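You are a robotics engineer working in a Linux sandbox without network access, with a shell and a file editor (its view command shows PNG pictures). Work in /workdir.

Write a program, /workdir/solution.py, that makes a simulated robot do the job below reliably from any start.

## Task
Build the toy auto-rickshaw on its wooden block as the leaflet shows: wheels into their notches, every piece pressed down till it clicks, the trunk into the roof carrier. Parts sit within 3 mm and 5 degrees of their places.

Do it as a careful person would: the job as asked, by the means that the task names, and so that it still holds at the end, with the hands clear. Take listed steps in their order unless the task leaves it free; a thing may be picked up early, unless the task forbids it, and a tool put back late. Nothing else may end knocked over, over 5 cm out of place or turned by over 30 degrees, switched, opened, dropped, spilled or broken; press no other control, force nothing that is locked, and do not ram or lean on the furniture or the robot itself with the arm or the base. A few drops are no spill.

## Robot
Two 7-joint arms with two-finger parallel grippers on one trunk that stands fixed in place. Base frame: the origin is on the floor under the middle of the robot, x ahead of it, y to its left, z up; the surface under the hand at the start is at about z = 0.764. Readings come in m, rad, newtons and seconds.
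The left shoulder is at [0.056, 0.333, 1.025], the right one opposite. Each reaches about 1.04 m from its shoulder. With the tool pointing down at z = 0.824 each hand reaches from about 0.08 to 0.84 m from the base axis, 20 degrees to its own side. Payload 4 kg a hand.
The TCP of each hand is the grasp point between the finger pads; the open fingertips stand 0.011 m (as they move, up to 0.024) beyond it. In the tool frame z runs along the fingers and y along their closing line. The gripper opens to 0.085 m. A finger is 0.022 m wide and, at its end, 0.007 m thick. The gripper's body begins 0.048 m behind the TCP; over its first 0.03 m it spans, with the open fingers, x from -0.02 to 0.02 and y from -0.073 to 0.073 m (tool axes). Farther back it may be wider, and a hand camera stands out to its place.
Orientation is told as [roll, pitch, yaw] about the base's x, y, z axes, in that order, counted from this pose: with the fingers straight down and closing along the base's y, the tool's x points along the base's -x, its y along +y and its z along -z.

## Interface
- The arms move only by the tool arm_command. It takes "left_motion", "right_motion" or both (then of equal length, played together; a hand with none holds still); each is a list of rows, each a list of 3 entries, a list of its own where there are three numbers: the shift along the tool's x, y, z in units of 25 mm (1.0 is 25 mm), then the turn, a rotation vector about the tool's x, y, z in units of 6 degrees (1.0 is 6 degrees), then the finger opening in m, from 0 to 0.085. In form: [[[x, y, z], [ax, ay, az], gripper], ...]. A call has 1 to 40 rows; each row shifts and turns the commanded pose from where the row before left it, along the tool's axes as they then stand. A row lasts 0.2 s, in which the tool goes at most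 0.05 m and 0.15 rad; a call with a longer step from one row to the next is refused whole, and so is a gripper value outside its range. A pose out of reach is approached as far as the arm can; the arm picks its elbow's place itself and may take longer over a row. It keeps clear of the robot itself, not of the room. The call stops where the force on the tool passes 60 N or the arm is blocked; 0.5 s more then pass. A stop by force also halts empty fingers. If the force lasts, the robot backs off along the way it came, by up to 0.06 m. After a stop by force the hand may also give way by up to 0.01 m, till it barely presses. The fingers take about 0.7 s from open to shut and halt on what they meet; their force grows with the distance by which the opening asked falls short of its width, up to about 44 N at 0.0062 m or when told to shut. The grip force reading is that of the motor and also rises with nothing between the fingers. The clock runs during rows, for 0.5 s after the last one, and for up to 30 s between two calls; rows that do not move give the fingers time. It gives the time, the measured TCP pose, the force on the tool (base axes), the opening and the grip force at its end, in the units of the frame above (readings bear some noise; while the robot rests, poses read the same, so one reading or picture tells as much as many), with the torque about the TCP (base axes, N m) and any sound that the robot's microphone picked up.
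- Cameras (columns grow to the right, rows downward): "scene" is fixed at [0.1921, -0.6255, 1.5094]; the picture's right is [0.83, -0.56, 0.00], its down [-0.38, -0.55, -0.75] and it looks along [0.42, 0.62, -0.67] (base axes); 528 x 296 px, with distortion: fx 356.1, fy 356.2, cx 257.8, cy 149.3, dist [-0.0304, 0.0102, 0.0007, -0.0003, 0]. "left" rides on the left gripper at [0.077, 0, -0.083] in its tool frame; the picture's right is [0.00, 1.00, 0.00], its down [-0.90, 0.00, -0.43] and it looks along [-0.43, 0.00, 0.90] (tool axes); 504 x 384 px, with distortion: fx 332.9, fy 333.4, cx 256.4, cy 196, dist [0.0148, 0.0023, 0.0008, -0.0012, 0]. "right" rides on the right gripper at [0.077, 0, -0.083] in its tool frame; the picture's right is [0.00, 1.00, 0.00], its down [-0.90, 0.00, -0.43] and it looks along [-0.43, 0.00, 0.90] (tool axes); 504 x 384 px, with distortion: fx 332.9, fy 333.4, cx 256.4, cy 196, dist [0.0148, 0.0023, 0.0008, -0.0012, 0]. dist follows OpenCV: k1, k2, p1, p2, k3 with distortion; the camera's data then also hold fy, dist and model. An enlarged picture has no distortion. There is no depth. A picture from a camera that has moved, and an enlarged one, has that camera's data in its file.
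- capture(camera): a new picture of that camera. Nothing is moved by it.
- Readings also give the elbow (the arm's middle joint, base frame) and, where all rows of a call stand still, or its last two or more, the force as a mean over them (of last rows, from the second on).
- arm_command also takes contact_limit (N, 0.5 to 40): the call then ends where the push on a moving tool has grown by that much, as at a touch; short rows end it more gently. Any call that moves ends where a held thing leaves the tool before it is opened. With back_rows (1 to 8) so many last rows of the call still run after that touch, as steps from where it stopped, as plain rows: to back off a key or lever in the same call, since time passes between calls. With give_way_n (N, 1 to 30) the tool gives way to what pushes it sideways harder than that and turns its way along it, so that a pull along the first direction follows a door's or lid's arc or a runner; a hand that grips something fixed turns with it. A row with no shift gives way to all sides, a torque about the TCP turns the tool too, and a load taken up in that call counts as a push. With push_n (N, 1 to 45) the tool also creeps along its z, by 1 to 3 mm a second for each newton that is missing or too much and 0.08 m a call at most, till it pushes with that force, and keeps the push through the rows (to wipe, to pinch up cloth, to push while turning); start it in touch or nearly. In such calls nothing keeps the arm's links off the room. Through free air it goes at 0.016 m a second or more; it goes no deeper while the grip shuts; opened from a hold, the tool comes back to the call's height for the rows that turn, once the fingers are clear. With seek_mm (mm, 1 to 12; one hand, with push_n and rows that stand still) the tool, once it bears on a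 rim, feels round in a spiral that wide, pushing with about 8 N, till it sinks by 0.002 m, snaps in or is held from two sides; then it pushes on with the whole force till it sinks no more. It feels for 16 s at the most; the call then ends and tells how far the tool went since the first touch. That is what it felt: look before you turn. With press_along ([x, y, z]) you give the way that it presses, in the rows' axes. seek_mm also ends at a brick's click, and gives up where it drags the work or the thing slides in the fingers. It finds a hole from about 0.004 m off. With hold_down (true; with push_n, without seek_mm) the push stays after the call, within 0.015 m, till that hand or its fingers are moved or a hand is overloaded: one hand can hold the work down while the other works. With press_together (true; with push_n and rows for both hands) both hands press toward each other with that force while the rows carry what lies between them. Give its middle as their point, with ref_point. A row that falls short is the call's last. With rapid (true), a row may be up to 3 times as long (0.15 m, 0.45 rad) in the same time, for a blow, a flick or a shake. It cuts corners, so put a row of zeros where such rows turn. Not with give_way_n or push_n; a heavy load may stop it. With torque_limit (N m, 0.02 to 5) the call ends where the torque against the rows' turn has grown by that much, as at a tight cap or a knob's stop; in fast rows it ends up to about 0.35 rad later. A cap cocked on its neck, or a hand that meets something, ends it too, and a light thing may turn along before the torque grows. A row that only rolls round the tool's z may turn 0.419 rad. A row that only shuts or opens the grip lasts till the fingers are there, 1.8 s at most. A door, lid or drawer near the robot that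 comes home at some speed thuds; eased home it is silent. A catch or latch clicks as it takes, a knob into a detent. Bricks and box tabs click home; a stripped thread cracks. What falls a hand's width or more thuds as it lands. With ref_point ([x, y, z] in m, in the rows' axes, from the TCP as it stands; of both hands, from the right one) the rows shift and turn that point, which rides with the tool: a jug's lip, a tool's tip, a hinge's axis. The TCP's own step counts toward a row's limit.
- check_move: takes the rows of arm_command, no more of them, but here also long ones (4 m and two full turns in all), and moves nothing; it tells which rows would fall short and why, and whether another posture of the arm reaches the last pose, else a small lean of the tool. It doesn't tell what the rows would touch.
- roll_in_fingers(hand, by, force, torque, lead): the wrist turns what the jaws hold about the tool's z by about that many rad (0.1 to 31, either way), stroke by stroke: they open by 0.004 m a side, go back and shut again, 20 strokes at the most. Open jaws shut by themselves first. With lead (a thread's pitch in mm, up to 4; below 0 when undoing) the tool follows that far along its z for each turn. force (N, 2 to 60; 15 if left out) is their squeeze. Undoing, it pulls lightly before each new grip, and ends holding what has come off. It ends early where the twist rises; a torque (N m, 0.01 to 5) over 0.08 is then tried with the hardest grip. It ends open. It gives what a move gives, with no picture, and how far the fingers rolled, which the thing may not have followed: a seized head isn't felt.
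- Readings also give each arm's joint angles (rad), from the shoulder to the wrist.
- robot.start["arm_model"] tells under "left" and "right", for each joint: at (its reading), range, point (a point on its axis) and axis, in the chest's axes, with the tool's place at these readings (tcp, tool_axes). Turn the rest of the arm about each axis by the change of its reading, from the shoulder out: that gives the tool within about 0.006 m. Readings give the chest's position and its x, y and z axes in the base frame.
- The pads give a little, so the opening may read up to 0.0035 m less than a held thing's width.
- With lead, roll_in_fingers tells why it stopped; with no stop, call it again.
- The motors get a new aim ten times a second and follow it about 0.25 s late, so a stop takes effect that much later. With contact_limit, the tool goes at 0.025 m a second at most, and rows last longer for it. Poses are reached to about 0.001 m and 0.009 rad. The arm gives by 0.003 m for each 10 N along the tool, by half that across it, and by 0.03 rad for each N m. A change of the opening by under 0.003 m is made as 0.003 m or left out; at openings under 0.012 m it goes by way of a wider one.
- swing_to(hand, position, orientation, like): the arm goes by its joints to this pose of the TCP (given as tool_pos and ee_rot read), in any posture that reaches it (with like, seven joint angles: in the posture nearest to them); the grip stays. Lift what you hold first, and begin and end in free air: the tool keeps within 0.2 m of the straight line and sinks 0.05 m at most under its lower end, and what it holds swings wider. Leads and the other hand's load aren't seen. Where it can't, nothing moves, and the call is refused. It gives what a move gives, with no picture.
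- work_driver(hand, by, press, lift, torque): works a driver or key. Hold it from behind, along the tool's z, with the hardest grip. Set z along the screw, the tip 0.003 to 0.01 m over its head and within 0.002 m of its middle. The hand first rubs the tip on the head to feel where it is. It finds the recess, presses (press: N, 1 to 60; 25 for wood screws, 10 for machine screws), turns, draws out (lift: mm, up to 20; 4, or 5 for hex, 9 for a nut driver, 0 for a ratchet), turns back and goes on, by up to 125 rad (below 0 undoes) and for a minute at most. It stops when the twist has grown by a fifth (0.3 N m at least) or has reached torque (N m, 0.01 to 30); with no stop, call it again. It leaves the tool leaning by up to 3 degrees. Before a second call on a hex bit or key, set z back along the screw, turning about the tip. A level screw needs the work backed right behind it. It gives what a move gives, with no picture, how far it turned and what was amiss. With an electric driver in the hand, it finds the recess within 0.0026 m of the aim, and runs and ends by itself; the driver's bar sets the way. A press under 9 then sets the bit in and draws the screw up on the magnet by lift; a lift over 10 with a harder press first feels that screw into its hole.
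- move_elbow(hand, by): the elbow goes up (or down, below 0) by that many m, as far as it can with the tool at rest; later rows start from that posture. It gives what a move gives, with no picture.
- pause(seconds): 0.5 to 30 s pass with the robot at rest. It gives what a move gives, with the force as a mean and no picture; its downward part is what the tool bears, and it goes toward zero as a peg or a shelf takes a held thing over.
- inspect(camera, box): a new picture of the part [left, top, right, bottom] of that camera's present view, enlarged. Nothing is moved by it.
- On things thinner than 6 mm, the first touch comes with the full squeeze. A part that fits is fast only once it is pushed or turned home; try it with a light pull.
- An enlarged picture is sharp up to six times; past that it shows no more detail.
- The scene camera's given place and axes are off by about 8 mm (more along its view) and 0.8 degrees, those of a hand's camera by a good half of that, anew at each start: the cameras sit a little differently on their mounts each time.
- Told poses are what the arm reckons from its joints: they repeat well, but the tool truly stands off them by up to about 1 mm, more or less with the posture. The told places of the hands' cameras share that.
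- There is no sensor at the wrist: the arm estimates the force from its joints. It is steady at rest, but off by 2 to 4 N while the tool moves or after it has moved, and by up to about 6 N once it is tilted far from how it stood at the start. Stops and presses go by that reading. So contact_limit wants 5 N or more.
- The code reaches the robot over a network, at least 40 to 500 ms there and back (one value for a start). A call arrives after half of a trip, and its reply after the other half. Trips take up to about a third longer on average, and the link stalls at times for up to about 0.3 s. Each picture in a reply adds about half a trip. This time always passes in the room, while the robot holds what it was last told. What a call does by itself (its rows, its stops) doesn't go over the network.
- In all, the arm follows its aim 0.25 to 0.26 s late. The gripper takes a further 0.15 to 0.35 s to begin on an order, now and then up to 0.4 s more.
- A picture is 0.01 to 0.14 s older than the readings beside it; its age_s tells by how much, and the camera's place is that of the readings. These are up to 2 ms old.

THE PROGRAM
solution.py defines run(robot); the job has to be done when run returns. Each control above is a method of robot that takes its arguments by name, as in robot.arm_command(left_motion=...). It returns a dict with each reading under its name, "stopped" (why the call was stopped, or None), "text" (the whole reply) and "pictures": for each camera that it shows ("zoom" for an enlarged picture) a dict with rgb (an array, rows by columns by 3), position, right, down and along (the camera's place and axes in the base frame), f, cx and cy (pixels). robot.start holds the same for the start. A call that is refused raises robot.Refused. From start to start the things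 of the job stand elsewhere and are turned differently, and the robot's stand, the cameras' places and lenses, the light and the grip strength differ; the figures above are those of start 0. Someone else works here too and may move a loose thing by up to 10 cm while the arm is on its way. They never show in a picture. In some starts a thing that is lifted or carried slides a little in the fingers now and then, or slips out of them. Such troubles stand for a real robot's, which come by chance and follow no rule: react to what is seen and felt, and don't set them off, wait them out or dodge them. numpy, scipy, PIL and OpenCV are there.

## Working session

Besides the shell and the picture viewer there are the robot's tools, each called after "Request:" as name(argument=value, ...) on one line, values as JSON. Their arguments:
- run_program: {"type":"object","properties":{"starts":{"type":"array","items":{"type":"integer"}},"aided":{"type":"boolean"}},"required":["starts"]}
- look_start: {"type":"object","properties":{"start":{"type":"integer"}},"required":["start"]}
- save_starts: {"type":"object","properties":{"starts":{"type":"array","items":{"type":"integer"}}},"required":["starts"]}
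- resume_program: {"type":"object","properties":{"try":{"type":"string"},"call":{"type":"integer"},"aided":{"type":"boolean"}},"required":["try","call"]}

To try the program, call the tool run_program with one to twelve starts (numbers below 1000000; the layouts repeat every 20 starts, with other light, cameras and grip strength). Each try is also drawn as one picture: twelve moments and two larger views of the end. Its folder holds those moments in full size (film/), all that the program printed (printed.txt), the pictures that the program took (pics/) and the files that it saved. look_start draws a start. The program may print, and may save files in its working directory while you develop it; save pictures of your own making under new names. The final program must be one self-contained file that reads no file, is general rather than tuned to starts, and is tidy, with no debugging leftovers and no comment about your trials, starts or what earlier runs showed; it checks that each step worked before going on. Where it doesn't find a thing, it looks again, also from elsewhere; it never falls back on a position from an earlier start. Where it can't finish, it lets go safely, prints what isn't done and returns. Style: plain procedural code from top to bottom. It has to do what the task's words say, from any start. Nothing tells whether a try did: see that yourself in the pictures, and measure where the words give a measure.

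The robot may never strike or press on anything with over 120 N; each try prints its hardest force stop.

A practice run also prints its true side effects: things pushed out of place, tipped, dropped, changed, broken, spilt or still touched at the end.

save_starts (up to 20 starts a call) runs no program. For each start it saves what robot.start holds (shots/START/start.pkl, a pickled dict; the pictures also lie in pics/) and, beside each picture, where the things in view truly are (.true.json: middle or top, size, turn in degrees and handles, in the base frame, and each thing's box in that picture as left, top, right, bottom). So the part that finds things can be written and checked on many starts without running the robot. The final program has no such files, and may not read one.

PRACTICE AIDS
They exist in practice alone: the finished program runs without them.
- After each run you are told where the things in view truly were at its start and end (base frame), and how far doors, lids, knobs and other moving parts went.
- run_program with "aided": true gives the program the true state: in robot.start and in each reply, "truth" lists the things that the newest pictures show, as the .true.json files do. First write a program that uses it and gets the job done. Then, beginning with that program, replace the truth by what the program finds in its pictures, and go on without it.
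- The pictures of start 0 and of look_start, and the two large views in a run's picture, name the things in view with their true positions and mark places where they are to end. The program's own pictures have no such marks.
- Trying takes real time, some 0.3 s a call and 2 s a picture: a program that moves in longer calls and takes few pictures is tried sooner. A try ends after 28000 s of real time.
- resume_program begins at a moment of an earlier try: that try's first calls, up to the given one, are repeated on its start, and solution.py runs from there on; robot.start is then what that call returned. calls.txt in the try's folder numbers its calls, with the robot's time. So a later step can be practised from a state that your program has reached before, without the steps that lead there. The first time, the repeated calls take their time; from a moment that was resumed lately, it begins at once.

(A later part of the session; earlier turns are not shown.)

View /workdir/pics/m.png

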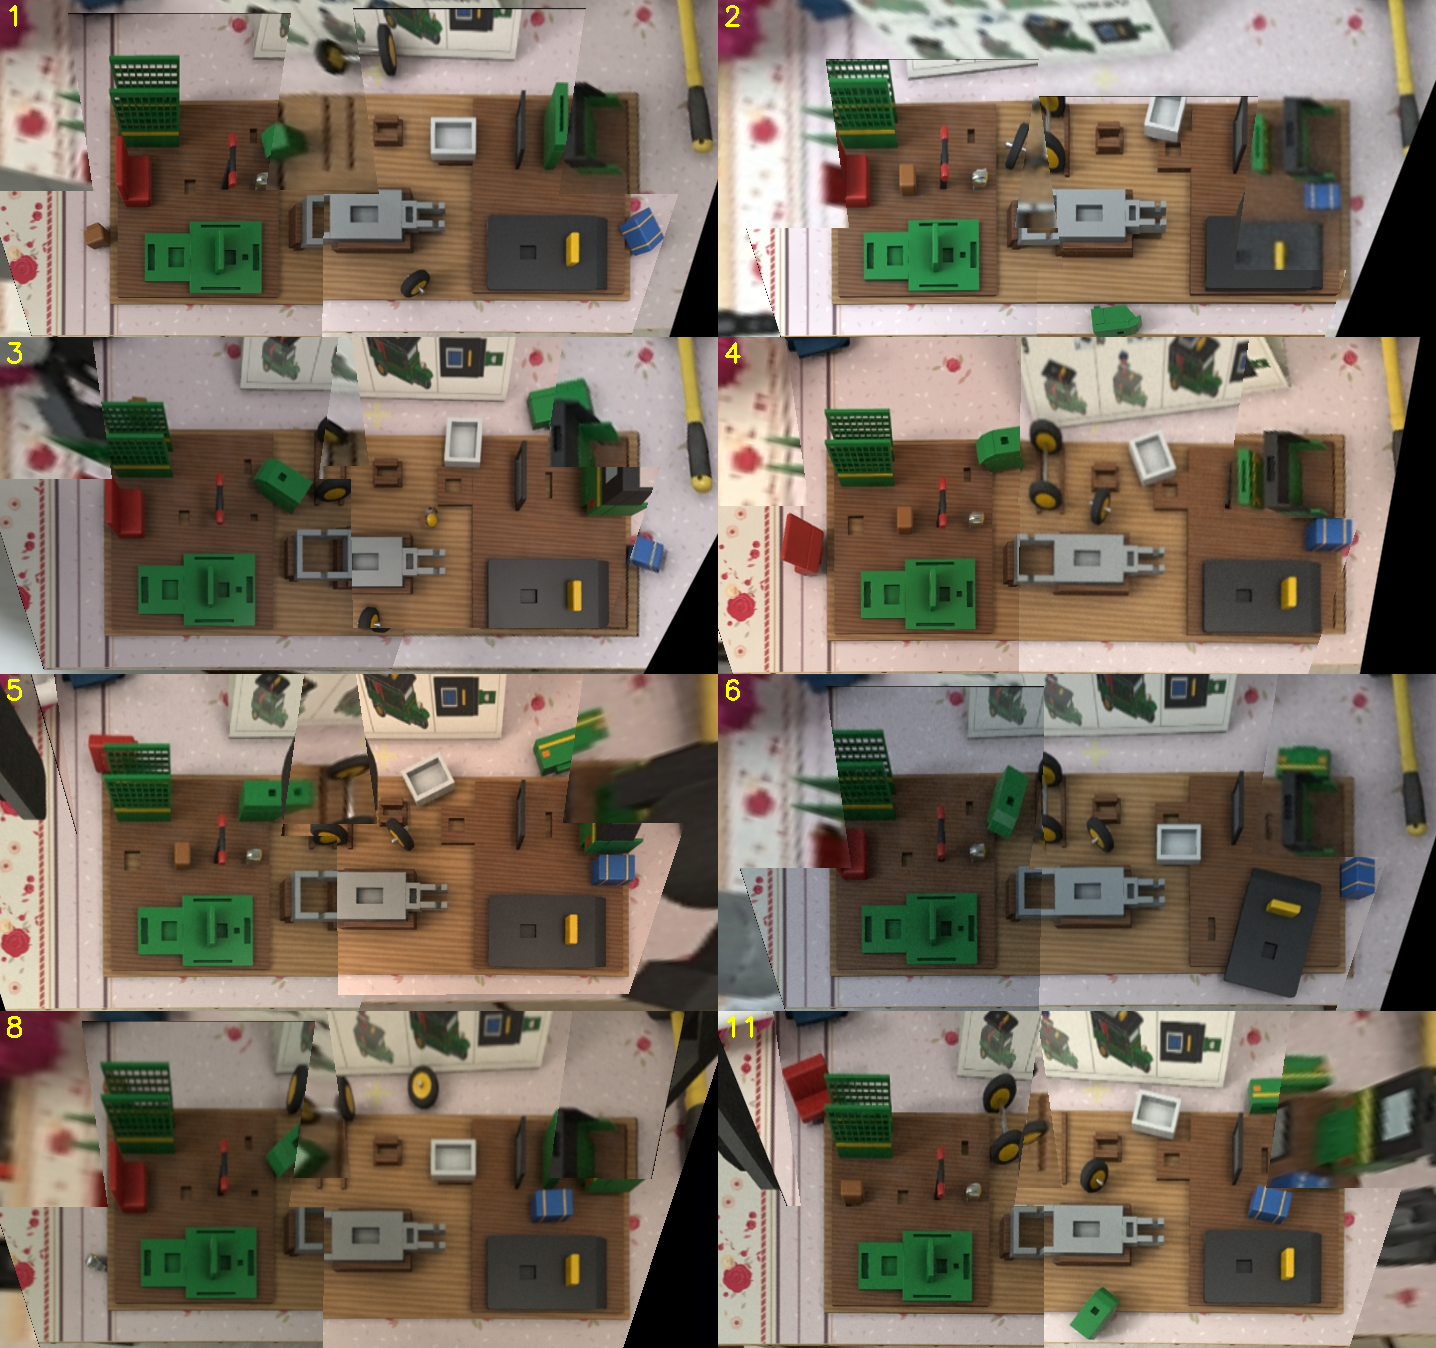

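```bash
cd /workdir; cat > base0.py <<'E'
import numpy as np, cv2, pickle, json
from scipy.spatial.transform import Rotation as Rot
R0=np.diag([-1.,1.,-1.])
CAMP=np.array([0.077,0,-0.083]); _a=np.arcsin(0.4335)
CAMR=np.array([[0,1,0],[-np.cos(_a),0,-np.sin(_a)],[-np.sin(_a),0,np.cos(_a)]]).T
def pose(r,h):
    return np.array(r[h+'_tool_pos']), Rot.from_euler('xyz',r[h+'_ee_rot']).as_matrix()@R0
def ori(roll=0,pitch=0,yaw=0):
    return Rot.from_euler('xyz',[roll,pitch,yaw],degrees=True).as_matrix()@R0
def proj(p,X):
    d=np.array(X)-p['position']; z=d@p['along']
    return np.stack([p['cx']+p['f']*(d@p['right'])/z,p['cy']+p['f']*(d@p['down'])/z],-1)
class B:
    def __init__(s,robot):
        s.robot=robot; s.r=robot.start; s.g={'left':0.085,'right':0.085}; s.pics={}
        s.p={h:pose(s.r,h)[0] for h in s.g}; s.R={h:pose(s.r,h)[1] for h in s.g}; s.e={h:np.zeros(3) for h in s.g}; s.verbose=True
    def move(s,h,p=None,e=None,g=None,step=0.045,hold=0,**kw):
        p0,R=s.p[h],s.R[h]; e0=s.e[h]
        p=p0 if p is None else np.array(p,float); e=e0 if e is None else np.array(e,float)
        if g is not None: s.g[h]=g
        n=max(1,int(np.ceil(max(np.linalg.norm(p-p0)/step,np.abs(e-e0).sum()/8))))
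        rows=[]
        for i in range(1,n+1):
            Rn=ori(*(e0+(e-e0)*i/n))
            rows.append([list(R.T@(p-p0)/n/0.025),list(np.degrees(Rot.from_matrix(R.T@Rn).as_rotvec())/6),s.g[h]]); R=Rn
        rows+=[[[0,0,0],[0,0,0],s.g[h]]]*hold
        while rows:
            s.r=s.robot.arm_command(**{h+'_motion':rows[:40]},**kw); rows=rows[40:]
            if s.r['stopped']: break
        p2,R2=pose(s.r,h); s.p[h],s.R[h],s.e[h]=p,R,e
        er=np.degrees(Rot.from_matrix(R2@R.T).as_rotvec())
        if s.verbose or s.r['stopped'] or np.linalg.norm(p2-p)>0.002: print(h,np.round(p,4),e,'err',np.round((p2-p)*1000,1),np.round(er,2),s.r['stopped'],'t',s.r['clock'],'F',s.r[h+'_wrist_force'],'w',s.r[h+'_gripper_width'],s.r[h+'_grip_force'])
        if s.r['stopped'] or np.linalg.norm(p2-p)>0.004: s.p[h],s.R[h]=p2,R2
        return s.r
    def aim(s,h,X,d,e,row=150,**kw):
        R=ori(*e); v=np.array([0,(row-196)/333,1]); v/=np.linalg.norm(v)
        return s.move(h,np.array(X)-R@(CAMP+CAMR@v*d),e,hold=3,**kw)
    def keep(s,p,name,r):
        s.pics[name]=p; p['reading']={k:v for k,v in r.items() if k not in('pictures','text','arm_model')}; return p
    def zoom(s,cam,box,name):
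        r=s.robot.inspect(camera=cam,box=[int(b) for b in box]); p=r['pictures']['zoom']; p['cam']=cam; p['box']=box; return s.keep(p,name,r)
    def zoom_at(s,h,X,rad,name):
        p,R=pose(s.r,h); q=(np.array(X)-p-R@CAMP)@(R@CAMR); c=s.robot.start['pictures'][h]
        u=c['cx']+c['f']*q[0]/q[2]; v=c['cy']+c['f']*q[1]/q[2]; hh=min(192,max(32,c['f']*rad/q[2])); hw=hh*504/384
        u=np.clip(u,hw,504-hw); v=np.clip(v,hh,384-hh)
        return s.zoom(h,[u-hw,v-hh,u+hw,v+hh],name)
    def cap(s,cam,name):
        r=s.robot.capture(camera=cam); p=r['pictures'][cam]; p['cam']=cam; return s.keep(p,name,r)
    def save(s): pickle.dump(s.pics,open('pics.pkl','wb'))
E
cat base0.py > solution.py; cat >> solution.py <<'E'
def run(robot):
    b=B(robot)
    print(robot.capture(camera='left').keys())
    T={'floor':([0.54,0.33,0.79],.1),'floorF':([0.54,0.28,0.79],.045),'floorR':([0.54,0.385,0.79],.045),'lamp':([0.655,0.239,0.79],.025),'bar':([0.655,0.295,0.806],.042),'dseat':([0.655,0.35,0.79],.025),'pseat':([0.655,0.432,0.804],.05),'door':([0.74,0.41,0.817],.07),'mud':([0.735,0.22,0.794],.05),'axle':([0.735,0.121,0.797],.065)}
    b.move('right',[0.45,-0.35,1.1])
    h='left'
    for c,names in [([0.54,0.33,0.79],['floor','floorF','floorR']),([0.655,0.33,0.79],['lamp','bar','dseat','pseat','door']),([0.72,0.17,0.79],['mud','axle','lamp'])]:
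        es=[(0,20,0),(0,-25,0),(0,-25,90),(0,-15,180),(0,-25,270)]
        if names[0]=='lamp': es=es[::-1]
        for e in es:
            b.aim(h,c,0.33,e)
            tag=f'L{names[0]}_{e[1]}_{e[2]}'
            b.cap(h,'cap_'+tag)
            for n in names: b.zoom_at(h,*T[n],n+'_'+tag)
    b.move('left',[0.45,0.40,1.1],(0,0,0))
    T={'frame':([0.59,0.058,0.80],.11),'frameF':([0.59,-0.02,0.80],.04),'frameM':([0.59,0.06,0.80],.04),'frameR':([0.59,0.14,0.80],.045),'wheel':([0.679,0.034,0.797],.035),'cradle':([0.735,0.02,0.78],.03),'carrier':([0.715,-0.075,0.783],.045),'screen':([0.715,-0.175,0.796],.05),'cowl':([0.715,-0.225,0.80],.055),'shell':([0.715,-0.309,0.821],.075),'canopy':([0.54,-0.223,0.79],.11),'trunk':([0.604,-0.375,0.782],.04)}
    h='right'
    for c,names in [([0.64,0.04,0.79],['frame','frameF','frameM','frameR','wheel','cradle']),([0.715,-0.19,0.79],['carrier','screen','cowl','shell']),([0.56,-0.27,0.79],['canopy','trunk'])]:
        es=[(0,20,0),(0,-25,0),(0,-25,-90),(0,-15,-180),(0,-25,-270)]
        if names[0]=='carrier': es=es[::-1]
        for e in es:
            b.aim(h,c,0.33,e)
            tag=f'R{names[0]}_{e[1]}_{e[2]}'
            b.cap(h,'cap_'+tag)
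            for n in names: b.zoom_at(h,*T[n],n+'_'+tag)
    b.save()
E
```

```text
(no output)
```

Request:
run_program(starts=[13])

```text
start 13: the program crashed; ended at 14 s after 18 calls; force stops 0; side effects: none; picture: runs/005_start13/film.png
truly, at the start (base frame, m): rear axle middle [0.735, 0.121, 0.797], turned -90.0 degrees; front wheel middle [0.679, 0.034, 0.797], turned -75.0 degrees; toy trunk middle [0.604, -0.375, 0.782], turned -173.0 degrees; toy floor middle [0.54, 0.33, 0.798], turned -90.0 degrees; front mudguard middle [0.735, 0.22, 0.794], turned -90.0 degrees; toy headlamp middle [0.655, 0.239, 0.789], turned -90.0 degrees; passenger seat middle [0.655, 0.432, 0.804], turned -90.0 degrees; driver seat middle [0.655, 0.35, 0.788], turned -90.0 degrees; toy handlebar middle [0.655, 0.295, 0.806], turned -90.0 degrees; front cowl middle [0.715, -0.225, 0.801], turned -90.0 degrees; toy windscreen middle [0.715, -0.175, 0.796], turned -90.0 degrees; rear shell middle [0.715, -0.309, 0.821], turned -90.0 degrees; grille door middle [0.76, 0.41, 0.817], turned -90.0 degrees; grille door middle [0.72, 0.41, 0.817], turned -90.0 degrees; toy canopy middle [0.54, -0.223, 0.792], turned -90.0 degrees; roof carrier middle [0.715, -0.075, 0.783], turned -90.0 degrees
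truly, at the end (base frame, m): rear axle middle [0.735, 0.121, 0.797], turned -90.0 degrees; front wheel middle [0.679, 0.034, 0.797], turned -75.0 degrees; toy trunk middle [0.604, -0.375, 0.782], turned -173.0 degrees; toy floor middle [0.54, 0.33, 0.798], turned -90.0 degrees; front mudguard middle [0.735, 0.22, 0.794], turned -90.0 degrees; toy headlamp middle [0.655, 0.239, 0.789], turned -90.0 degrees; passenger seat middle [0.655, 0.432, 0.804], turned -90.0 degrees; driver seat middle [0.655, 0.35, 0.788], turned -90.0 degrees; toy handlebar middle [0.655, 0.295, 0.806], turned -90.0 degrees; front cowl middle [0.715, -0.225, 0.801], turned -90.0 degrees; toy windscreen middle [0.715, -0.175, 0.796], turned -90.0 degrees; rear shell middle [0.715, -0.309, 0.821], turned -90.0 degrees; grille door middle [0.76, 0.41, 0.817], turned -90.0 degrees; grille door middle [0.72, 0.41, 0.817], turned -90.0 degrees; toy canopy middle [0.54, -0.223, 0.792], turned -90.0 degrees; roof carrier middle [0.715, -0.075, 0.783], turned -90.0 degrees
dict_keys(['stopped', 'text', 'taken', 'pictures'])
right [ 0.45 -0.35  1.1 ] [0. 0. 0.] err [0.  0.1 0.2] [ 0.11 -0.11  0.  ] None t 2.2 F [0.6, 1.1, 0.1] w 0.0851 0.1
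left [0.5965 0.33   1.0154] [ 0. 20.  0.] err [-0.3  0.   0.3] [ 0.11 -0.   -0.15] None t 4.2 F [-0.8, 1.5, -1.6] w 0.0851 0.1
left [0.4205 0.33   0.9894] [  0. -25.   0.] err [ 0.2 -0.1  0.5] [0.1  0.13 0.16] None t 9.1 F [-0.8, 1.0, 0.6] w 0.0851 0.0
left [0.54   0.2105 0.9894] [  0. -25.  90.] err [-49.9  49.9  -0.6] [ 2.00e-02  1.10e-01 -3.77e+01] None t 12.8 F [-0.8, -0.4, 0.3] w 0.0851 0.0
Traceback (most recent call last):
  File "solution.py", line 60, in run
    b.aim(h,c,0.33,e)
    ~~~~~^^^^^^^^^^^^
  File "solution.py", line 37, in aim
    return s.move(h,np.array(X)-R@(CAMP+CAMR@v*d),e,hold=3,**kw)
           ~~~~~~^^^^^^^^^^^^^^^^^^^^^^^^^^^^^^^^^^^^^^^^^^^^^^^
  File "solution.py", line 28, in move
    s.r=s.robot.arm_command(**{h+'_motion':rows[:40]},**kw); rows=rows[40:]
        ~~~~~~~~~~~~~~~~~~~^^^^^^^^^^^^^^^^^^^^^^^^^^^^^^^^
Refused: row 1 steps farther than a row can; nothing moved
```

```bash
cd /workdir; python3 - <<'E'
import pickle,numpy as np
np.set_printoptions(precision=4,suppress=True,linewidth=150)
from scipy.spatial.transform import Rotation as Rot
# bring the arm model to zero readings
for s in [0,1,13]:
  d=pickle.load(open(f'shots/{s}/start.pkl','rb'))
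  for h in ['left','right']:
    m=d['arm_model'][h]; P=np.array(m['point']);A=np.array(m['axis']);A/=np.linalg.norm(A,axis=1)[:,None];t=np.array(m['tcp']);X=np.array(m['tool_axes'])
    for i in range(7):
        R=Rot.from_rotvec(-A[i]*m['at'][i]).as_matrix()
        P[i+1:]=(P[i+1:]-P[i])@R.T+P[i];A[i+1:]=A[i+1:]@R.T;t=R@(t-P[i])+P[i];X=X@R.T
    if s==0: print(h,'\n',np.hstack([P,A]),t,X.ravel())
    else: print(s,h,t,d['chest position'])
E
ls runs/005_start13/pics | tail -3; cat runs/005_start13/calls.txt | tail -8
```

```text
left 
 [[ 0.06    0.33   -0.1284  0.      0.     -1.    ]
 [ 0.06    0.3353  0.     -0.      1.      0.    ]
 [ 0.06    0.3418  0.2103 -0.0001 -0.      1.    ]
 [ 0.06    0.3354  0.4207 -0.      1.     -0.0001]
 [ 0.06    0.329   0.6292 -0.      0.      1.    ]
 [ 0.06    0.3289  0.7351 -0.      1.     -0.0001]
 [ 0.0601  0.3287  0.9025 -0.0001  0.0002  1.    ]] [0.0601 0.3288 1.0446] [-1.      0.     -0.0001 -0.     -1.      0.0002 -0.0001  0.0002  1.    ]
right 
 [[ 0.06   -0.33   -0.1284  0.      0.      1.    ]
 [ 0.06   -0.3354 -0.      0.      1.      0.    ]
 [ 0.06   -0.3418  0.2104 -0.0001  0.     -1.    ]
 [ 0.0601 -0.3354  0.4208 -0.      1.      0.    ]
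 [ 0.0601 -0.329   0.6292 -0.      0.     -1.    ]
 [ 0.0601 -0.3288  0.7351  0.      1.      0.    ]
 [ 0.0601 -0.3286  0.9026  0.0001  0.     -1.    ]] [ 0.0601 -0.3286  1.0446] [-1.      0.0001 -0.0001 -0.0001 -1.     -0.     -0.0001 -0.      1.    ]
1 left [0.0599 0.3286 1.0446] [-0.0001, 0.0, 1.0246]
1 right [ 0.06   -0.3288  1.0446] [-0.0001, 0.0, 1.0246]
13 left [0.0601 0.3286 1.0446] [-0.0001, -0.0, 1.0249]
13 right [ 0.0601 -0.3285  1.0446] [-0.0001, -0.0, 1.0249]
018_zoom.png
019_zoom.json
019_zoom.png
10 9.4 s inspect
11 9.6 s inspect
12 9.8 s inspect
13 12.8 s arm_command
14 12.9 s capture
15 13.1 s inspect
16 13.5 s inspect
17 13.7 s inspect
```

View /workdir/runs/005_start13/film.png

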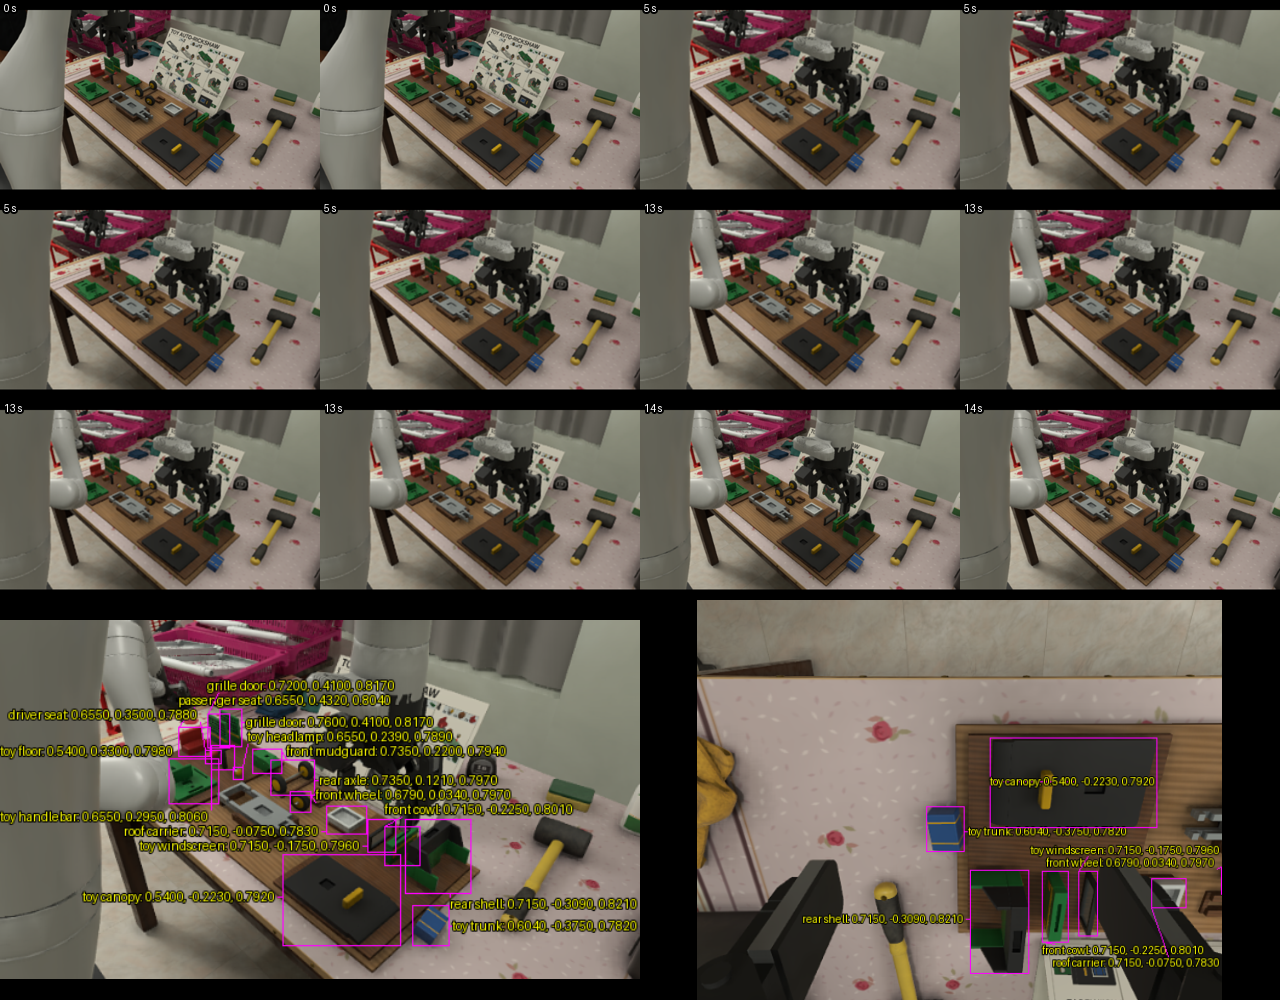

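```bash
cd /workdir; cat base0.py > solution.py; cat >> solution.py <<'E'
def run(robot):
    b=B(robot)
    print(robot.start['text'])
    h='left'; c=[0.54,0.33,0.79]
    for e in [(0,20,0),(0,-25,0),(0,-25,30),(0,-25,50),(0,-25,70),(0,-25,90)]:
        r=b.aim(h,c,0.33,e); print(r['left_joint angles'],r['left_elbow'], [l for l in r['text'].split('\n') if not l.startswith(('left_','right_','chest','clock'))])
    r=robot.check_move(left_motion=[[[0,0,0],[0,0,-15],0.085]]); print(r)
    r=robot.check_move(left_motion=[[[0,0,0],[0,0,25],0.085]]); print(r)
    r=robot.check_move(left_motion=[[[0,0,30],[0,0,0],0.085]]); print(r)
E
```

```text
(no output)
```

Request:
run_program(starts=[13])

```text
start 13: the program crashed; ended at 11 s after 6 calls; force stops 0; side effects: none; picture: runs/006_start13/film.png
truly, at the start (base frame, m): rear axle middle [0.735, 0.121, 0.797], turned -90.0 degrees; front wheel middle [0.679, 0.034, 0.797], turned -75.0 degrees; toy trunk middle [0.604, -0.375, 0.782], turned -173.0 degrees; toy floor middle [0.54, 0.33, 0.798], turned -90.0 degrees; front mudguard middle [0.735, 0.22, 0.794], turned -90.0 degrees; toy headlamp middle [0.655, 0.239, 0.789], turned -90.0 degrees; passenger seat middle [0.655, 0.432, 0.804], turned -90.0 degrees; driver seat middle [0.655, 0.35, 0.788], turned -90.0 degrees; toy handlebar middle [0.655, 0.295, 0.806], turned -90.0 degrees; front cowl middle [0.715, -0.225, 0.801], turned -90.0 degrees; toy windscreen middle [0.715, -0.175, 0.796], turned -90.0 degrees; rear shell middle [0.715, -0.309, 0.821], turned -90.0 degrees; grille door middle [0.76, 0.41, 0.817], turned -90.0 degrees; grille door middle [0.72, 0.41, 0.817], turned -90.0 degrees; toy canopy middle [0.54, -0.223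, 0.792], turned -90.0 degrees; roof carrier middle [0.715, -0.075, 0.783], turned -90.0 degrees
truly, at the end (base frame, m): rear axle middle [0.735, 0.121, 0.797], turned -90.0 degrees; front wheel middle [0.679, 0.034, 0.797], turned -75.0 degrees; toy trunk middle [0.604, -0.375, 0.782], turned -173.0 degrees; toy floor middle [0.54, 0.33, 0.798], turned -90.0 degrees; front mudguard middle [0.735, 0.22, 0.794], turned -90.0 degrees; toy headlamp middle [0.655, 0.239, 0.789], turned -90.0 degrees; passenger seat middle [0.655, 0.432, 0.804], turned -90.0 degrees; driver seat middle [0.655, 0.35, 0.788], turned -90.0 degrees; toy handlebar middle [0.655, 0.295, 0.806], turned -90.0 degrees; front cowl middle [0.715, -0.225, 0.801], turned -90.0 degrees; toy windscreen middle [0.715, -0.175, 0.796], turned -90.0 degrees; rear shell middle [0.715, -0.309, 0.821], turned -90.0 degrees; grille door middle [0.76, 0.41, 0.817], turned -90.0 degrees; grille door middle [0.72, 0.41, 0.817], turned -90.0 degrees; toy canopy middle [0.54, -0.223, 0.792], turned -90.0 degrees; roof carrier middle [0.715, -0.075, 0.783], turned -90.0 degrees
 -0.1] [ 0.11  0.11 -0.15] None t 1.9 F [-1.3, 0.5, 0.2] w 0.0851 0.0
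[0.206, 0.941, 0.763, 0.635, -0.511, 2.04, -2.894] [0.3969, 0.267, 1.269] ["left joints allow a turn about the tool's z of: [6.283, -0.175]"]
left [0.4205 0.33   0.9894] [  0. -25.   0.] err [-0.  -0.1  0.1] [0.   0.31 0.  ] None t 5.9 F [0.8, 0.0, 1.5] w 0.0851 0.0
[1.939, 0.216, 2.204, 2.255, -0.466, 0.641, -2.578] [0.04, 0.2351, 1.4349] ["left joints allow a turn about the tool's z of: [5.934, -1.222]"]
left [0.4365 0.2703 0.9894] [  0. -25.  30.] err [-0.2  0.2  0.3] [-0.11  0.09  0.06] None t 7.9 F [-0.6, 0.6, 0.0] w 0.0851 0.0
[1.599, 0.77, 1.948, 2.115, -0.757, 0.984, -3.042] [0.0661, 0.033, 1.3231] ["left joints allow a turn about the tool's z of: [6.283, -0.524]"]
left [0.4632 0.2385 0.9894] [  0. -25.  50.] err [-0.1  0.7 -0.2] [-0.07  0.13 -0.3 ] None t 10.2 F [-0.3, -0.3, 0.9] w 0.0851 0.1
[1.133, 1.51, 2.47, 1.89, -1.168, 1.946, -3.054] [0.2539, -0.0431, 1.047] ["left joints allow a turn about the tool's z of: [6.283, 0.0]"]
left [0.4991 0.2177 0.9894] [  0. -25.  70.] err [-33.7  20.2   0.3] [  0.03  -0.02 -18.49] None t 11.0 F [-1.2, 0.2, 0.6] w 0.0851 0.1
[1.068, 1.562, 2.552, 1.869, -1.203, 2.049, -3.06] [0.2781, -0.0301, 1.025] ['left hand out of reach, approached as far as the arm can: row 1 (row 1: joint 6, 7 at its end (1 is at the shoulder); short by 0.011 m and 0.087 rad)', "left joints allow a turn about the tool's z of: [6.283, 0.0]"]
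Traceback (most recent call last):
  File "solution.py", line 55, in run
    r=b.aim(h,c,0.33,e); print(r['left_joint angles'],r['left_elbow'], [l for l in r['text'].split('\n') if not l.startswith(('left_','right_','chest','clock'))])
  File "solution.py", line 37, in aim
    return s.move(h,np.array(X)-R@(CAMP+CAMR@v*d),e,hold=3,**kw)
           ~~~~~~^^^^^^^^^^^^^^^^^^^^^^^^^^^^^^^^^^^^^^^^^^^^^^^
  File "solution.py", line 28, in move
    s.r=s.robot.arm_command(**{h+'_motion':rows[:40]},**kw); rows=rows[40:]
        ~~~~~~~~~~~~~~~~~~~^^^^^^^^^^^^^^^^^^^^^^^^^^^^^^^^
Refused: row 1 steps farther than a row can; nothing moved
```

```bash
cd /workdir
cat >> base0.py <<'E'
SH={'left':np.array([0.06,0.33,1.0247]),'right':np.array([0.06,-0.33,1.0247])}
SG={'left':np.array([-1,1,1,1,1,1,1.]),'right':np.array([1,1,-1,1,-1,1,-1.])}
LIM=np.array([3.054,2.199,3.054,2.53,3.054,2.042,3.054]); L1,L2,L3=0.4208,0.3143,0.3095
def rz(a):
    c,s,o=np.cos(a),np.sin(a),np.zeros_like(a); return np.stack([c,-s,o,s,c,o,o,o,o+1],-1).reshape(np.shape(a)+(3,3))
def ry(a):
    c,s,o=np.cos(a),np.sin(a),np.zeros_like(a); return np.stack([c,o,s,o,o+1,o,-s,o,c],-1).reshape(np.shape(a)+(3,3))
def ik(h,p,R):
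    W=p-L3*R[:,2]-SH[h]; d=np.linalg.norm(W)
    if d>L1+L2-0.003: return None
    u=W/d; a=(L1**2-L2**2+d*d)/(2*d); rad=np.sqrt(L1**2-a*a)
    up=np.array([0,0,1.])-u*u[2]; up/=np.linalg.norm(up); sd=np.cross(u,up)
    sw=np.radians(np.arange(-70,71,5.))
    E=a*u+rad*(np.cos(sw)[:,None]*up+np.sin(sw)[:,None]*sd)
    a1=np.arctan2(E[:,1],E[:,0]); q2=np.arccos(E[:,2]/L1); M=rz(a1)@ry(q2)
    f=np.einsum('nji,nj->ni',M,W-E); a3=np.arctan2(f[:,1],f[:,0]); q4=np.arccos(f[:,2]/L2)
    M=M@rz(a3)@ry(q4); N=M.transpose(0,2,1)@R@np.diag([-1.,-1,1])
    q6=np.arccos(np.clip(N[:,2,2],-1,1)); a5=np.arctan2(N[:,1,2],N[:,0,2]); a7=np.arctan2(N[:,2,1],-N[:,2,0])
    Q=np.stack([a1,q2,a3,q4,a5,q6,a7],1)*SG[h]
    mg=(LIM-np.abs(Q)).min(1); cost=sw**2+3*np.maximum(0,0.5-mg)**2*4+1e3*(mg<0.05)+0.2*np.maximum(0,0.4-q6)
    i=cost.argmin()
    return Q[i] if cost[i]<100 else None
def swing(s,h,p,e):
    R=ori(*e); q=ik(h,np.array(p),R)
    if q is None: print('no ik',h,p,e); return None
    t=s.r['clock']
    try: s.r=s.robot.swing_to(hand=h,position=[float(x) for x in p],orientation=[float(x) for x in Rot.from_matrix(R@R0).as_euler('xyz')],like=[float(x) for x in q])
    except s.robot.Refused as x: print('refused',h,p,e,x); return None
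    s.p[h],s.R[h],s.e[h]=np.array(p),R,np.array(e,float); p2,R2=pose(s.r,h)
    if s.verbose or s.r['stopped']: print('swing',h,np.round(p,3),e,'err',np.round((p2-p)*1000,1),'dq',np.round(s.r[h+'_joint angles']-q,2),s.r['stopped'],'dt %.1f'%(s.r['clock']-t))
    return s.r
def aim(s,h,X,d,e,row=150):
    R=ori(*e); v=np.array([0,(row-196)/333,1]); v/=np.linalg.norm(v)
    r=swing(s,h,np.array(X)-R@(CAMP+CAMR@v*d),e)
    if r: s.r=s.robot.pause(seconds=0.7)
    return r
B.swing=swing; B.aim=aim
E
cat base0.py > solution.py; cat >> solution.py <<'E'
def run(robot):
    b=B(robot)
    T={'floor':([0.54,0.33,0.79],.1),'floorF':([0.54,0.28,0.79],.045),'floorR':([0.54,0.385,0.79],.045),'lamp':([0.655,0.239,0.79],.025),'bar':([0.655,0.295,0.806],.042),'dseat':([0.655,0.35,0.79],.025),'pseat':([0.655,0.432,0.804],.05),'door':([0.74,0.41,0.817],.07),'mud':([0.735,0.22,0.794],.05),'axle':([0.735,0.121,0.797],.065)}
    b.swing('right',[0.40,-0.45,1.1],(0,0,-90))
    h='left'
    for c,names in [([0.54,0.33,0.79],['floor','floorF','floorR']),([0.655,0.33,0.79],['lamp','bar','dseat','pseat','door']),([0.72,0.17,0.79],['mud','axle','lamp'])]:
        es=[(0,-25,20),(0,-25,90),(0,20,150),(0,-5,180),(0,-25,270),(0,20,270),(0,-25,340)]
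        if names[0]=='lamp': es=es[::-1]
        for e in es:
            if not b.aim(h,c,0.34,e): continue
            tag=f'L{names[0]}_{e[1]}_{e[2]}'
            b.cap(h,'cap_'+tag)
            for n in names: b.zoom_at(h,*T[n],n+'_'+tag)
    b.swing('left',[0.40,0.45,1.1],(0,0,90))
    T={'frame':([0.59,0.058,0.80],.11),'frameF':([0.59,-0.02,0.80],.04),'frameM':([0.59,0.06,0.80],.04),'frameR':([0.59,0.14,0.80],.045),'wheel':([0.679,0.034,0.797],.035),'cradle':([0.735,0.02,0.78],.03),'carrier':([0.715,-0.075,0.783],.045),'screen':([0.715,-0.175,0.796],.05),'cowl':([0.715,-0.225,0.80],.055),'shell':([0.715,-0.309,0.821],.075),'canopy':([0.54,-0.223,0.79],.11),'trunk':([0.604,-0.375,0.782],.04)}
    h='right'
    for c,names in [([0.62,0.04,0.79],['frame','frameF','frameM','frameR','wheel','cradle']),([0.715,-0.19,0.79],['carrier','screen','cowl','shell']),([0.56,-0.27,0.79],['canopy','trunk'])]:
        es=[(0,-25,-20),(0,-25,-90),(0,20,-150),(0,-5,-180),(0,-25,-270),(0,20,-270),(0,-25,-340)]
        if names[0]=='carrier': es=es[::-1]
        for e in es:
            if not b.aim(h,c,0.34,e): continue
            tag=f'R{names[0]}_{e[1]}_{e[2]}'
            b.cap(h,'cap_'+tag)
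            for n in names: b.zoom_at(h,*T[n],n+'_'+tag)
    b.save()
E
```

```text
(no output)
```

Request:
run_program(starts=[13])

```text
start 13: the program ran to its end; ended at 256 s after 215 calls; force stops 0; side effects: none; picture: runs/007_start13/film.png
truly, at the start (base frame, m): rear axle middle [0.735, 0.121, 0.797], turned -90.0 degrees; front wheel middle [0.679, 0.034, 0.797], turned -75.0 degrees; toy trunk middle [0.604, -0.375, 0.782], turned -173.0 degrees; toy floor middle [0.54, 0.33, 0.798], turned -90.0 degrees; front mudguard middle [0.735, 0.22, 0.794], turned -90.0 degrees; toy headlamp middle [0.655, 0.239, 0.789], turned -90.0 degrees; passenger seat middle [0.655, 0.432, 0.804], turned -90.0 degrees; driver seat middle [0.655, 0.35, 0.788], turned -90.0 degrees; toy handlebar middle [0.655, 0.295, 0.806], turned -90.0 degrees; front cowl middle [0.715, -0.225, 0.801], turned -90.0 degrees; toy windscreen middle [0.715, -0.175, 0.796], turned -90.0 degrees; rear shell middle [0.715, -0.309, 0.821], turned -90.0 degrees; grille door middle [0.76, 0.41, 0.817], turned -90.0 degrees; grille door middle [0.72, 0.41, 0.817], turned -90.0 degrees; toy canopy middle [0.54, -0.223, 0.792], turned -90.0 degrees; roof carrier middle [0.715, -0.075, 0.783], turned -90.0 degrees
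truly, at the end (base frame, m): rear axle middle [0.735, 0.121, 0.797], turned -90.0 degrees; front wheel middle [0.679, 0.034, 0.797], turned -75.0 degrees; toy trunk middle [0.604, -0.375, 0.782], turned -173.0 degrees; toy floor middle [0.54, 0.33, 0.798], turned -90.0 degrees; front mudguard middle [0.735, 0.22, 0.794], turned -90.0 degrees; toy headlamp middle [0.655, 0.239, 0.789], turned -90.0 degrees; passenger seat middle [0.655, 0.432, 0.804], turned -90.0 degrees; driver seat middle [0.655, 0.35, 0.788], turned -90.0 degrees; toy handlebar middle [0.655, 0.295, 0.806], turned -90.0 degrees; front cowl middle [0.715, -0.225, 0.801], turned -90.0 degrees; toy windscreen middle [0.715, -0.175, 0.796], turned -90.0 degrees; rear shell middle [0.715, -0.309, 0.821], turned -90.0 degrees; grille door middle [0.76, 0.41, 0.817], turned -90.0 degrees; grille door middle [0.72, 0.41, 0.817], turned -90.0 degrees; toy canopy middle [0.54, -0.223, 0.792], turned -90.0 degrees; roof carrier middle [0.715, -0.075, 0.783], turned -90.0 degrees
.997] (0, -25, 340) err [-0.4 -0.6  0. ] dq [ 0.   -0.02 -0.    0.02  0.01 -0.   -0.01] None dt 4.7
swing left [0.4  0.45 1.1 ] (0, 0, 90) err [-0.3  0.2  0.3] dq [ 0.03 -0.    0.04  0.   -0.01  0.    0.01] None dt 14.4
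swing right [0.501 0.083 0.997] (0, -25, -20) err [-0.4 -0.1  0. ] dq [-0.01 -0.   -0.01  0.    0.01  0.   -0.  ] None dt 3.9
no ik right [0.62       0.16625554 0.99668569] (0, -25, -90)
swing right [0.571 0.012 1.025] (0, 20, -150) err [0.2 0.2 0.5] dq [ 0.   -0.    0.01  0.   -0.01 -0.    0.01] None dt 7.6
no ik right [0.66795073 0.04       1.02740295] (0, -5, -180)
swing right [ 0.62  -0.086  0.997] (0, -25, -270) err [-0.2  0.2 -0.1] dq [ 0.   -0.    0.01  0.   -0.01 -0.    0.01] None dt 6.6
no ik right [0.62      0.0968727 1.025425 ] (0, 20, -270)
swing right [ 0.501 -0.003  0.997] (0, -25, -340) err [0.1 0.6 0.1] dq [ 0.01  0.01  0.02 -0.01 -0.01  0.    0.01] None dt 14.1
swing right [ 0.596 -0.233  0.997] (0, -25, -340) err [-0.4 -0.1 -0.1] dq [ 0.02 -0.01  0.03  0.01 -0.01  0.01  0.02] None dt 16.8
no ik right [ 0.715     -0.1331273  1.025425 ] (0, 20, -270)
swing right [ 0.715 -0.316  0.997] (0, -25, -270) err [ 0.2 -0.1 -0.1] dq [ 0.    0.    0.02 -0.   -0.01 -0.    0.01] None dt 5.0
no ik right [ 0.76295073 -0.19        1.02740295] (0, -5, -180)
swing right [ 0.666 -0.218  1.025] (0, 20, -150) err [-0.1 -0.1 -0.3] dq [-0.01 -0.   -0.02  0.01  0.01 -0.01 -0.  ] None dt 7.4
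no ik right [ 0.715      -0.06374446  0.99668569] (0, -25, -90)
swing right [ 0.596 -0.147  0.997] (0, -25, -20) err [0.2 0.  0.2] dq [-0.01 -0.   -0.    0.    0.   -0.   -0.  ] None dt 6.4
swing right [ 0.441 -0.227  0.997] (0, -25, -20) err [-0.5 -0.6  0.4] dq [-0.03 -0.   -0.03 -0.    0.    0.   -0.  ] None dt 3.1
swing right [ 0.56  -0.144  0.997] (0, -25, -90) err [ 0.4 -0.2 -0.1] dq [-0.01 -0.   -0.01  0.    0.01 -0.   -0.  ] None dt 4.1
swing right [ 0.511 -0.298  1.025] (0, 20, -150) err [-0.3 -0.2 -0.3] dq [-0.01 -0.    0.    0.   -0.01 -0.    0.01] None dt 3.4
swing right [ 0.608 -0.27   1.027] (0, -5, -180) err [0.2 0.2 0.1] dq [-0. -0.  0.  0. -0. -0.  0.] None dt 3.7
swing right [ 0.56  -0.396  0.997] (0, -25, -270) err [-0.4 -0.1  0.3] dq [ 0.01 -0.    0.02 -0.   -0.01  0.01  0.02] None dt 4.3
swing right [ 0.56  -0.213  1.025] (0, 20, -270) err [-0.1  0.3  0.4] dq [ 0.01 -0.    0.03  0.   -0.02 -0.    0.01] None dt 4.0
swing right [ 0.441 -0.313  0.997] (0, -25, -340) err [-0.1 -0.4  0. ] dq [-0.01  0.1   0.14  0.03 -0.17  0.1   0.24] None dt 6.4
```

```bash
cat /workdir/runs/007_start13/printed.txt
```

```text
swing right [ 0.4  -0.45  1.1 ] (0, 0, -90) err [-0.2  0.   0.1] dq [ 0.07 -0.    0.09  0.   -0.01 -0.    0.02] None dt 2.6
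swing left [0.421 0.287 0.997] (0, -25, 20) err [-0.2 -0.4  0.1] dq [ 0.05 -0.06  0.17 -0.03 -0.12 -0.06  0.18] None dt 15.2
swing left [0.54  0.204 0.997] (0, -25, 90) err [ 0.   0.2 -0.6] dq [ 0.    0.    0.01 -0.   -0.01 -0.    0.01] None dt 6.8
swing left [0.491 0.358 1.025] (0, 20, 150) err [-0.1  0.2  0.2] dq [ 0.03 -0.    0.05  0.   -0.01  0.    0.01] None dt 3.5
swing left [0.588 0.33  1.027] (0, -5, 180) err [ 0.  -0.6 -0.1] dq [ 0.    0.    0.01 -0.   -0.01  0.    0.  ] None dt 4.2
swing left [0.54  0.456 0.997] (0, -25, 270) err [-0.2  0.1  0.4] dq [ 0.02 -0.    0.03  0.   -0.01  0.    0.01] None dt 4.5
swing left [0.54  0.273 1.025] (0, 20, 270) err [ 0.1 -0.2  0.2] dq [-0.   -0.    0.01 -0.   -0.   -0.    0.  ] None dt 4.3
swing left [0.421 0.373 0.997] (0, -25, 340) err [-0.3  0.  -0.2] dq [ 0.15 -0.06  0.27 -0.02 -0.13  0.05  0.19] None dt 7.9
swing left [0.536 0.373 0.997] (0, -25, 340) err [0.  0.  0.2] dq [-0.03  0.   -0.04 -0.    0.02 -0.   -0.01] None dt 6.5
swing left [0.655 0.273 1.025] (0, 20, 270) err [-0.1 -0.3  0.3] dq [ 0.   -0.    0.02  0.   -0.01 -0.    0.01] None dt 4.7
swing left [0.655 0.456 0.997] (0, -25, 270) err [-0.1  0.2  0. ] dq [ 0.02  0.    0.05 -0.01 -0.04  0.01  0.01] None dt 3.9
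no ik left [0.70295073 0.33       1.02740295] (0, -5, 180)
swing left [0.606 0.358 1.025] (0, 20, 150) err [ 0.1 -0.3  0.3] dq [-0.03  0.   -0.04 -0.    0.01 -0.   -0.01] None dt 7.9
swing left [0.655 0.204 0.997] (0, -25, 90) err [-0.2  0.1 -0.2] dq [-0.01 -0.01 -0.03  0.01  0.02  0.   -0.01] None dt 4.0
swing left [0.536 0.287 0.997] (0, -25, 20) err [-0.2  0.4  0. ] dq [-0.01  0.   -0.01  0.    0.   -0.    0.  ] None dt 5.0
swing left [0.601 0.127 0.997] (0, -25, 20) err [0.3 0.1 0.2] dq [-0.  0. -0. -0. -0.  0.  0.] None dt 3.2
no ik left [0.72       0.04374446 0.99668569] (0, -25, 90)
swing left [0.671 0.198 1.025] (0, 20, 150) err [-0.2  0.2  0.5] dq [ 0.   -0.    0.02  0.   -0.01  0.    0.01] None dt 6.3
no ik left [0.76795073 0.17       1.02740295] (0, -5, 180)
swing left [0.72  0.296 0.997] (0, -25, 270) err [-0.1 -0.1  0.2] dq [ 0.    0.    0.03 -0.   -0.03  0.    0.01] None dt 7.2
no ik left [0.72      0.1131273 1.025425 ] (0, 20, 270)
swing left [0.601 0.213 0.997] (0, -25, 340) err [-0.4 -0.6  0. ] dq [ 0.   -0.02 -0.    0.02  0.01 -0.   -0.01] None dt 4.7
swing left [0.4  0.45 1.1 ] (0, 0, 90) err [-0.3  0.2  0.3] dq [ 0.03 -0.    0.04  0.   -0.01  0.    0.01] None dt 14.4
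swing right [0.501 0.083 0.997] (0, -25, -20) err [-0.4 -0.1  0. ] dq [-0.01 -0.   -0.01  0.    0.01  0.   -0.  ] None dt 3.9
no ik right [0.62       0.16625554 0.99668569] (0, -25, -90)
swing right [0.571 0.012 1.025] (0, 20, -150) err [0.2 0.2 0.5] dq [ 0.   -0.    0.01  0.   -0.01 -0.    0.01] None dt 7.6
no ik right [0.66795073 0.04       1.02740295] (0, -5, -180)
swing right [ 0.62  -0.086  0.997] (0, -25, -270) err [-0.2  0.2 -0.1] dq [ 0.   -0.    0.01  0.   -0.01 -0.    0.01] None dt 6.6
no ik right [0.62      0.0968727 1.025425 ] (0, 20, -270)
swing right [ 0.501 -0.003  0.997] (0, -25, -340) err [0.1 0.6 0.1] dq [ 0.01  0.01  0.02 -0.01 -0.01  0.    0.01] None dt 14.1
swing right [ 0.596 -0.233  0.997] (0, -25, -340) err [-0.4 -0.1 -0.1] dq [ 0.02 -0.01  0.03  0.01 -0.01  0.01  0.02] None dt 16.8
no ik right [ 0.715     -0.1331273  1.025425 ] (0, 20, -270)
swing right [ 0.715 -0.316  0.997] (0, -25, -270) err [ 0.2 -0.1 -0.1] dq [ 0.    0.    0.02 -0.   -0.01 -0.    0.01] None dt 5.0
no ik right [ 0.76295073 -0.19        1.02740295] (0, -5, -180)
swing right [ 0.666 -0.218  1.025] (0, 20, -150) err [-0.1 -0.1 -0.3] dq [-0.01 -0.   -0.02  0.01  0.01 -0.01 -0.  ] None dt 7.4
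no ik right [ 0.715      -0.06374446  0.99668569] (0, -25, -90)
swing right [ 0.596 -0.147  0.997] (0, -25, -20) err [0.2 0.  0.2] dq [-0.01 -0.   -0.    0.    0.   -0.   -0.  ] None dt 6.4
swing right [ 0.441 -0.227  0.997] (0, -25, -20) err [-0.5 -0.6  0.4] dq [-0.03 -0.   -0.03 -0.    0.    0.   -0.  ] None dt 3.1
swing right [ 0.56  -0.144  0.997] (0, -25, -90) err [ 0.4 -0.2 -0.1] dq [-0.01 -0.   -0.01  0.    0.01 -0.   -0.  ] None dt 4.1
swing right [ 0.511 -0.298  1.025] (0, 20, -150) err [-0.3 -0.2 -0.3] dq [-0.01 -0.    0.    0.   -0.01 -0.    0.01] None dt 3.4
swing right [ 0.608 -0.27   1.027] (0, -5, -180) err [0.2 0.2 0.1] dq [-0. -0.  0.  0. -0. -0.  0.] None dt 3.7
swing right [ 0.56  -0.396  0.997] (0, -25, -270) err [-0.4 -0.1  0.3] dq [ 0.01 -0.    0.02 -0.   -0.01  0.01  0.02] None dt 4.3
swing right [ 0.56  -0.213  1.025] (0, 20, -270) err [-0.1  0.3  0.4] dq [ 0.01 -0.    0.03  0.   -0.02 -0.    0.01] None dt 4.0
swing right [ 0.441 -0.313  0.997] (0, -25, -340) err [-0.1 -0.4  0. ] dq [-0.01  0.1   0.14  0.03 -0.17  0.1   0.24] None dt 6.4
```

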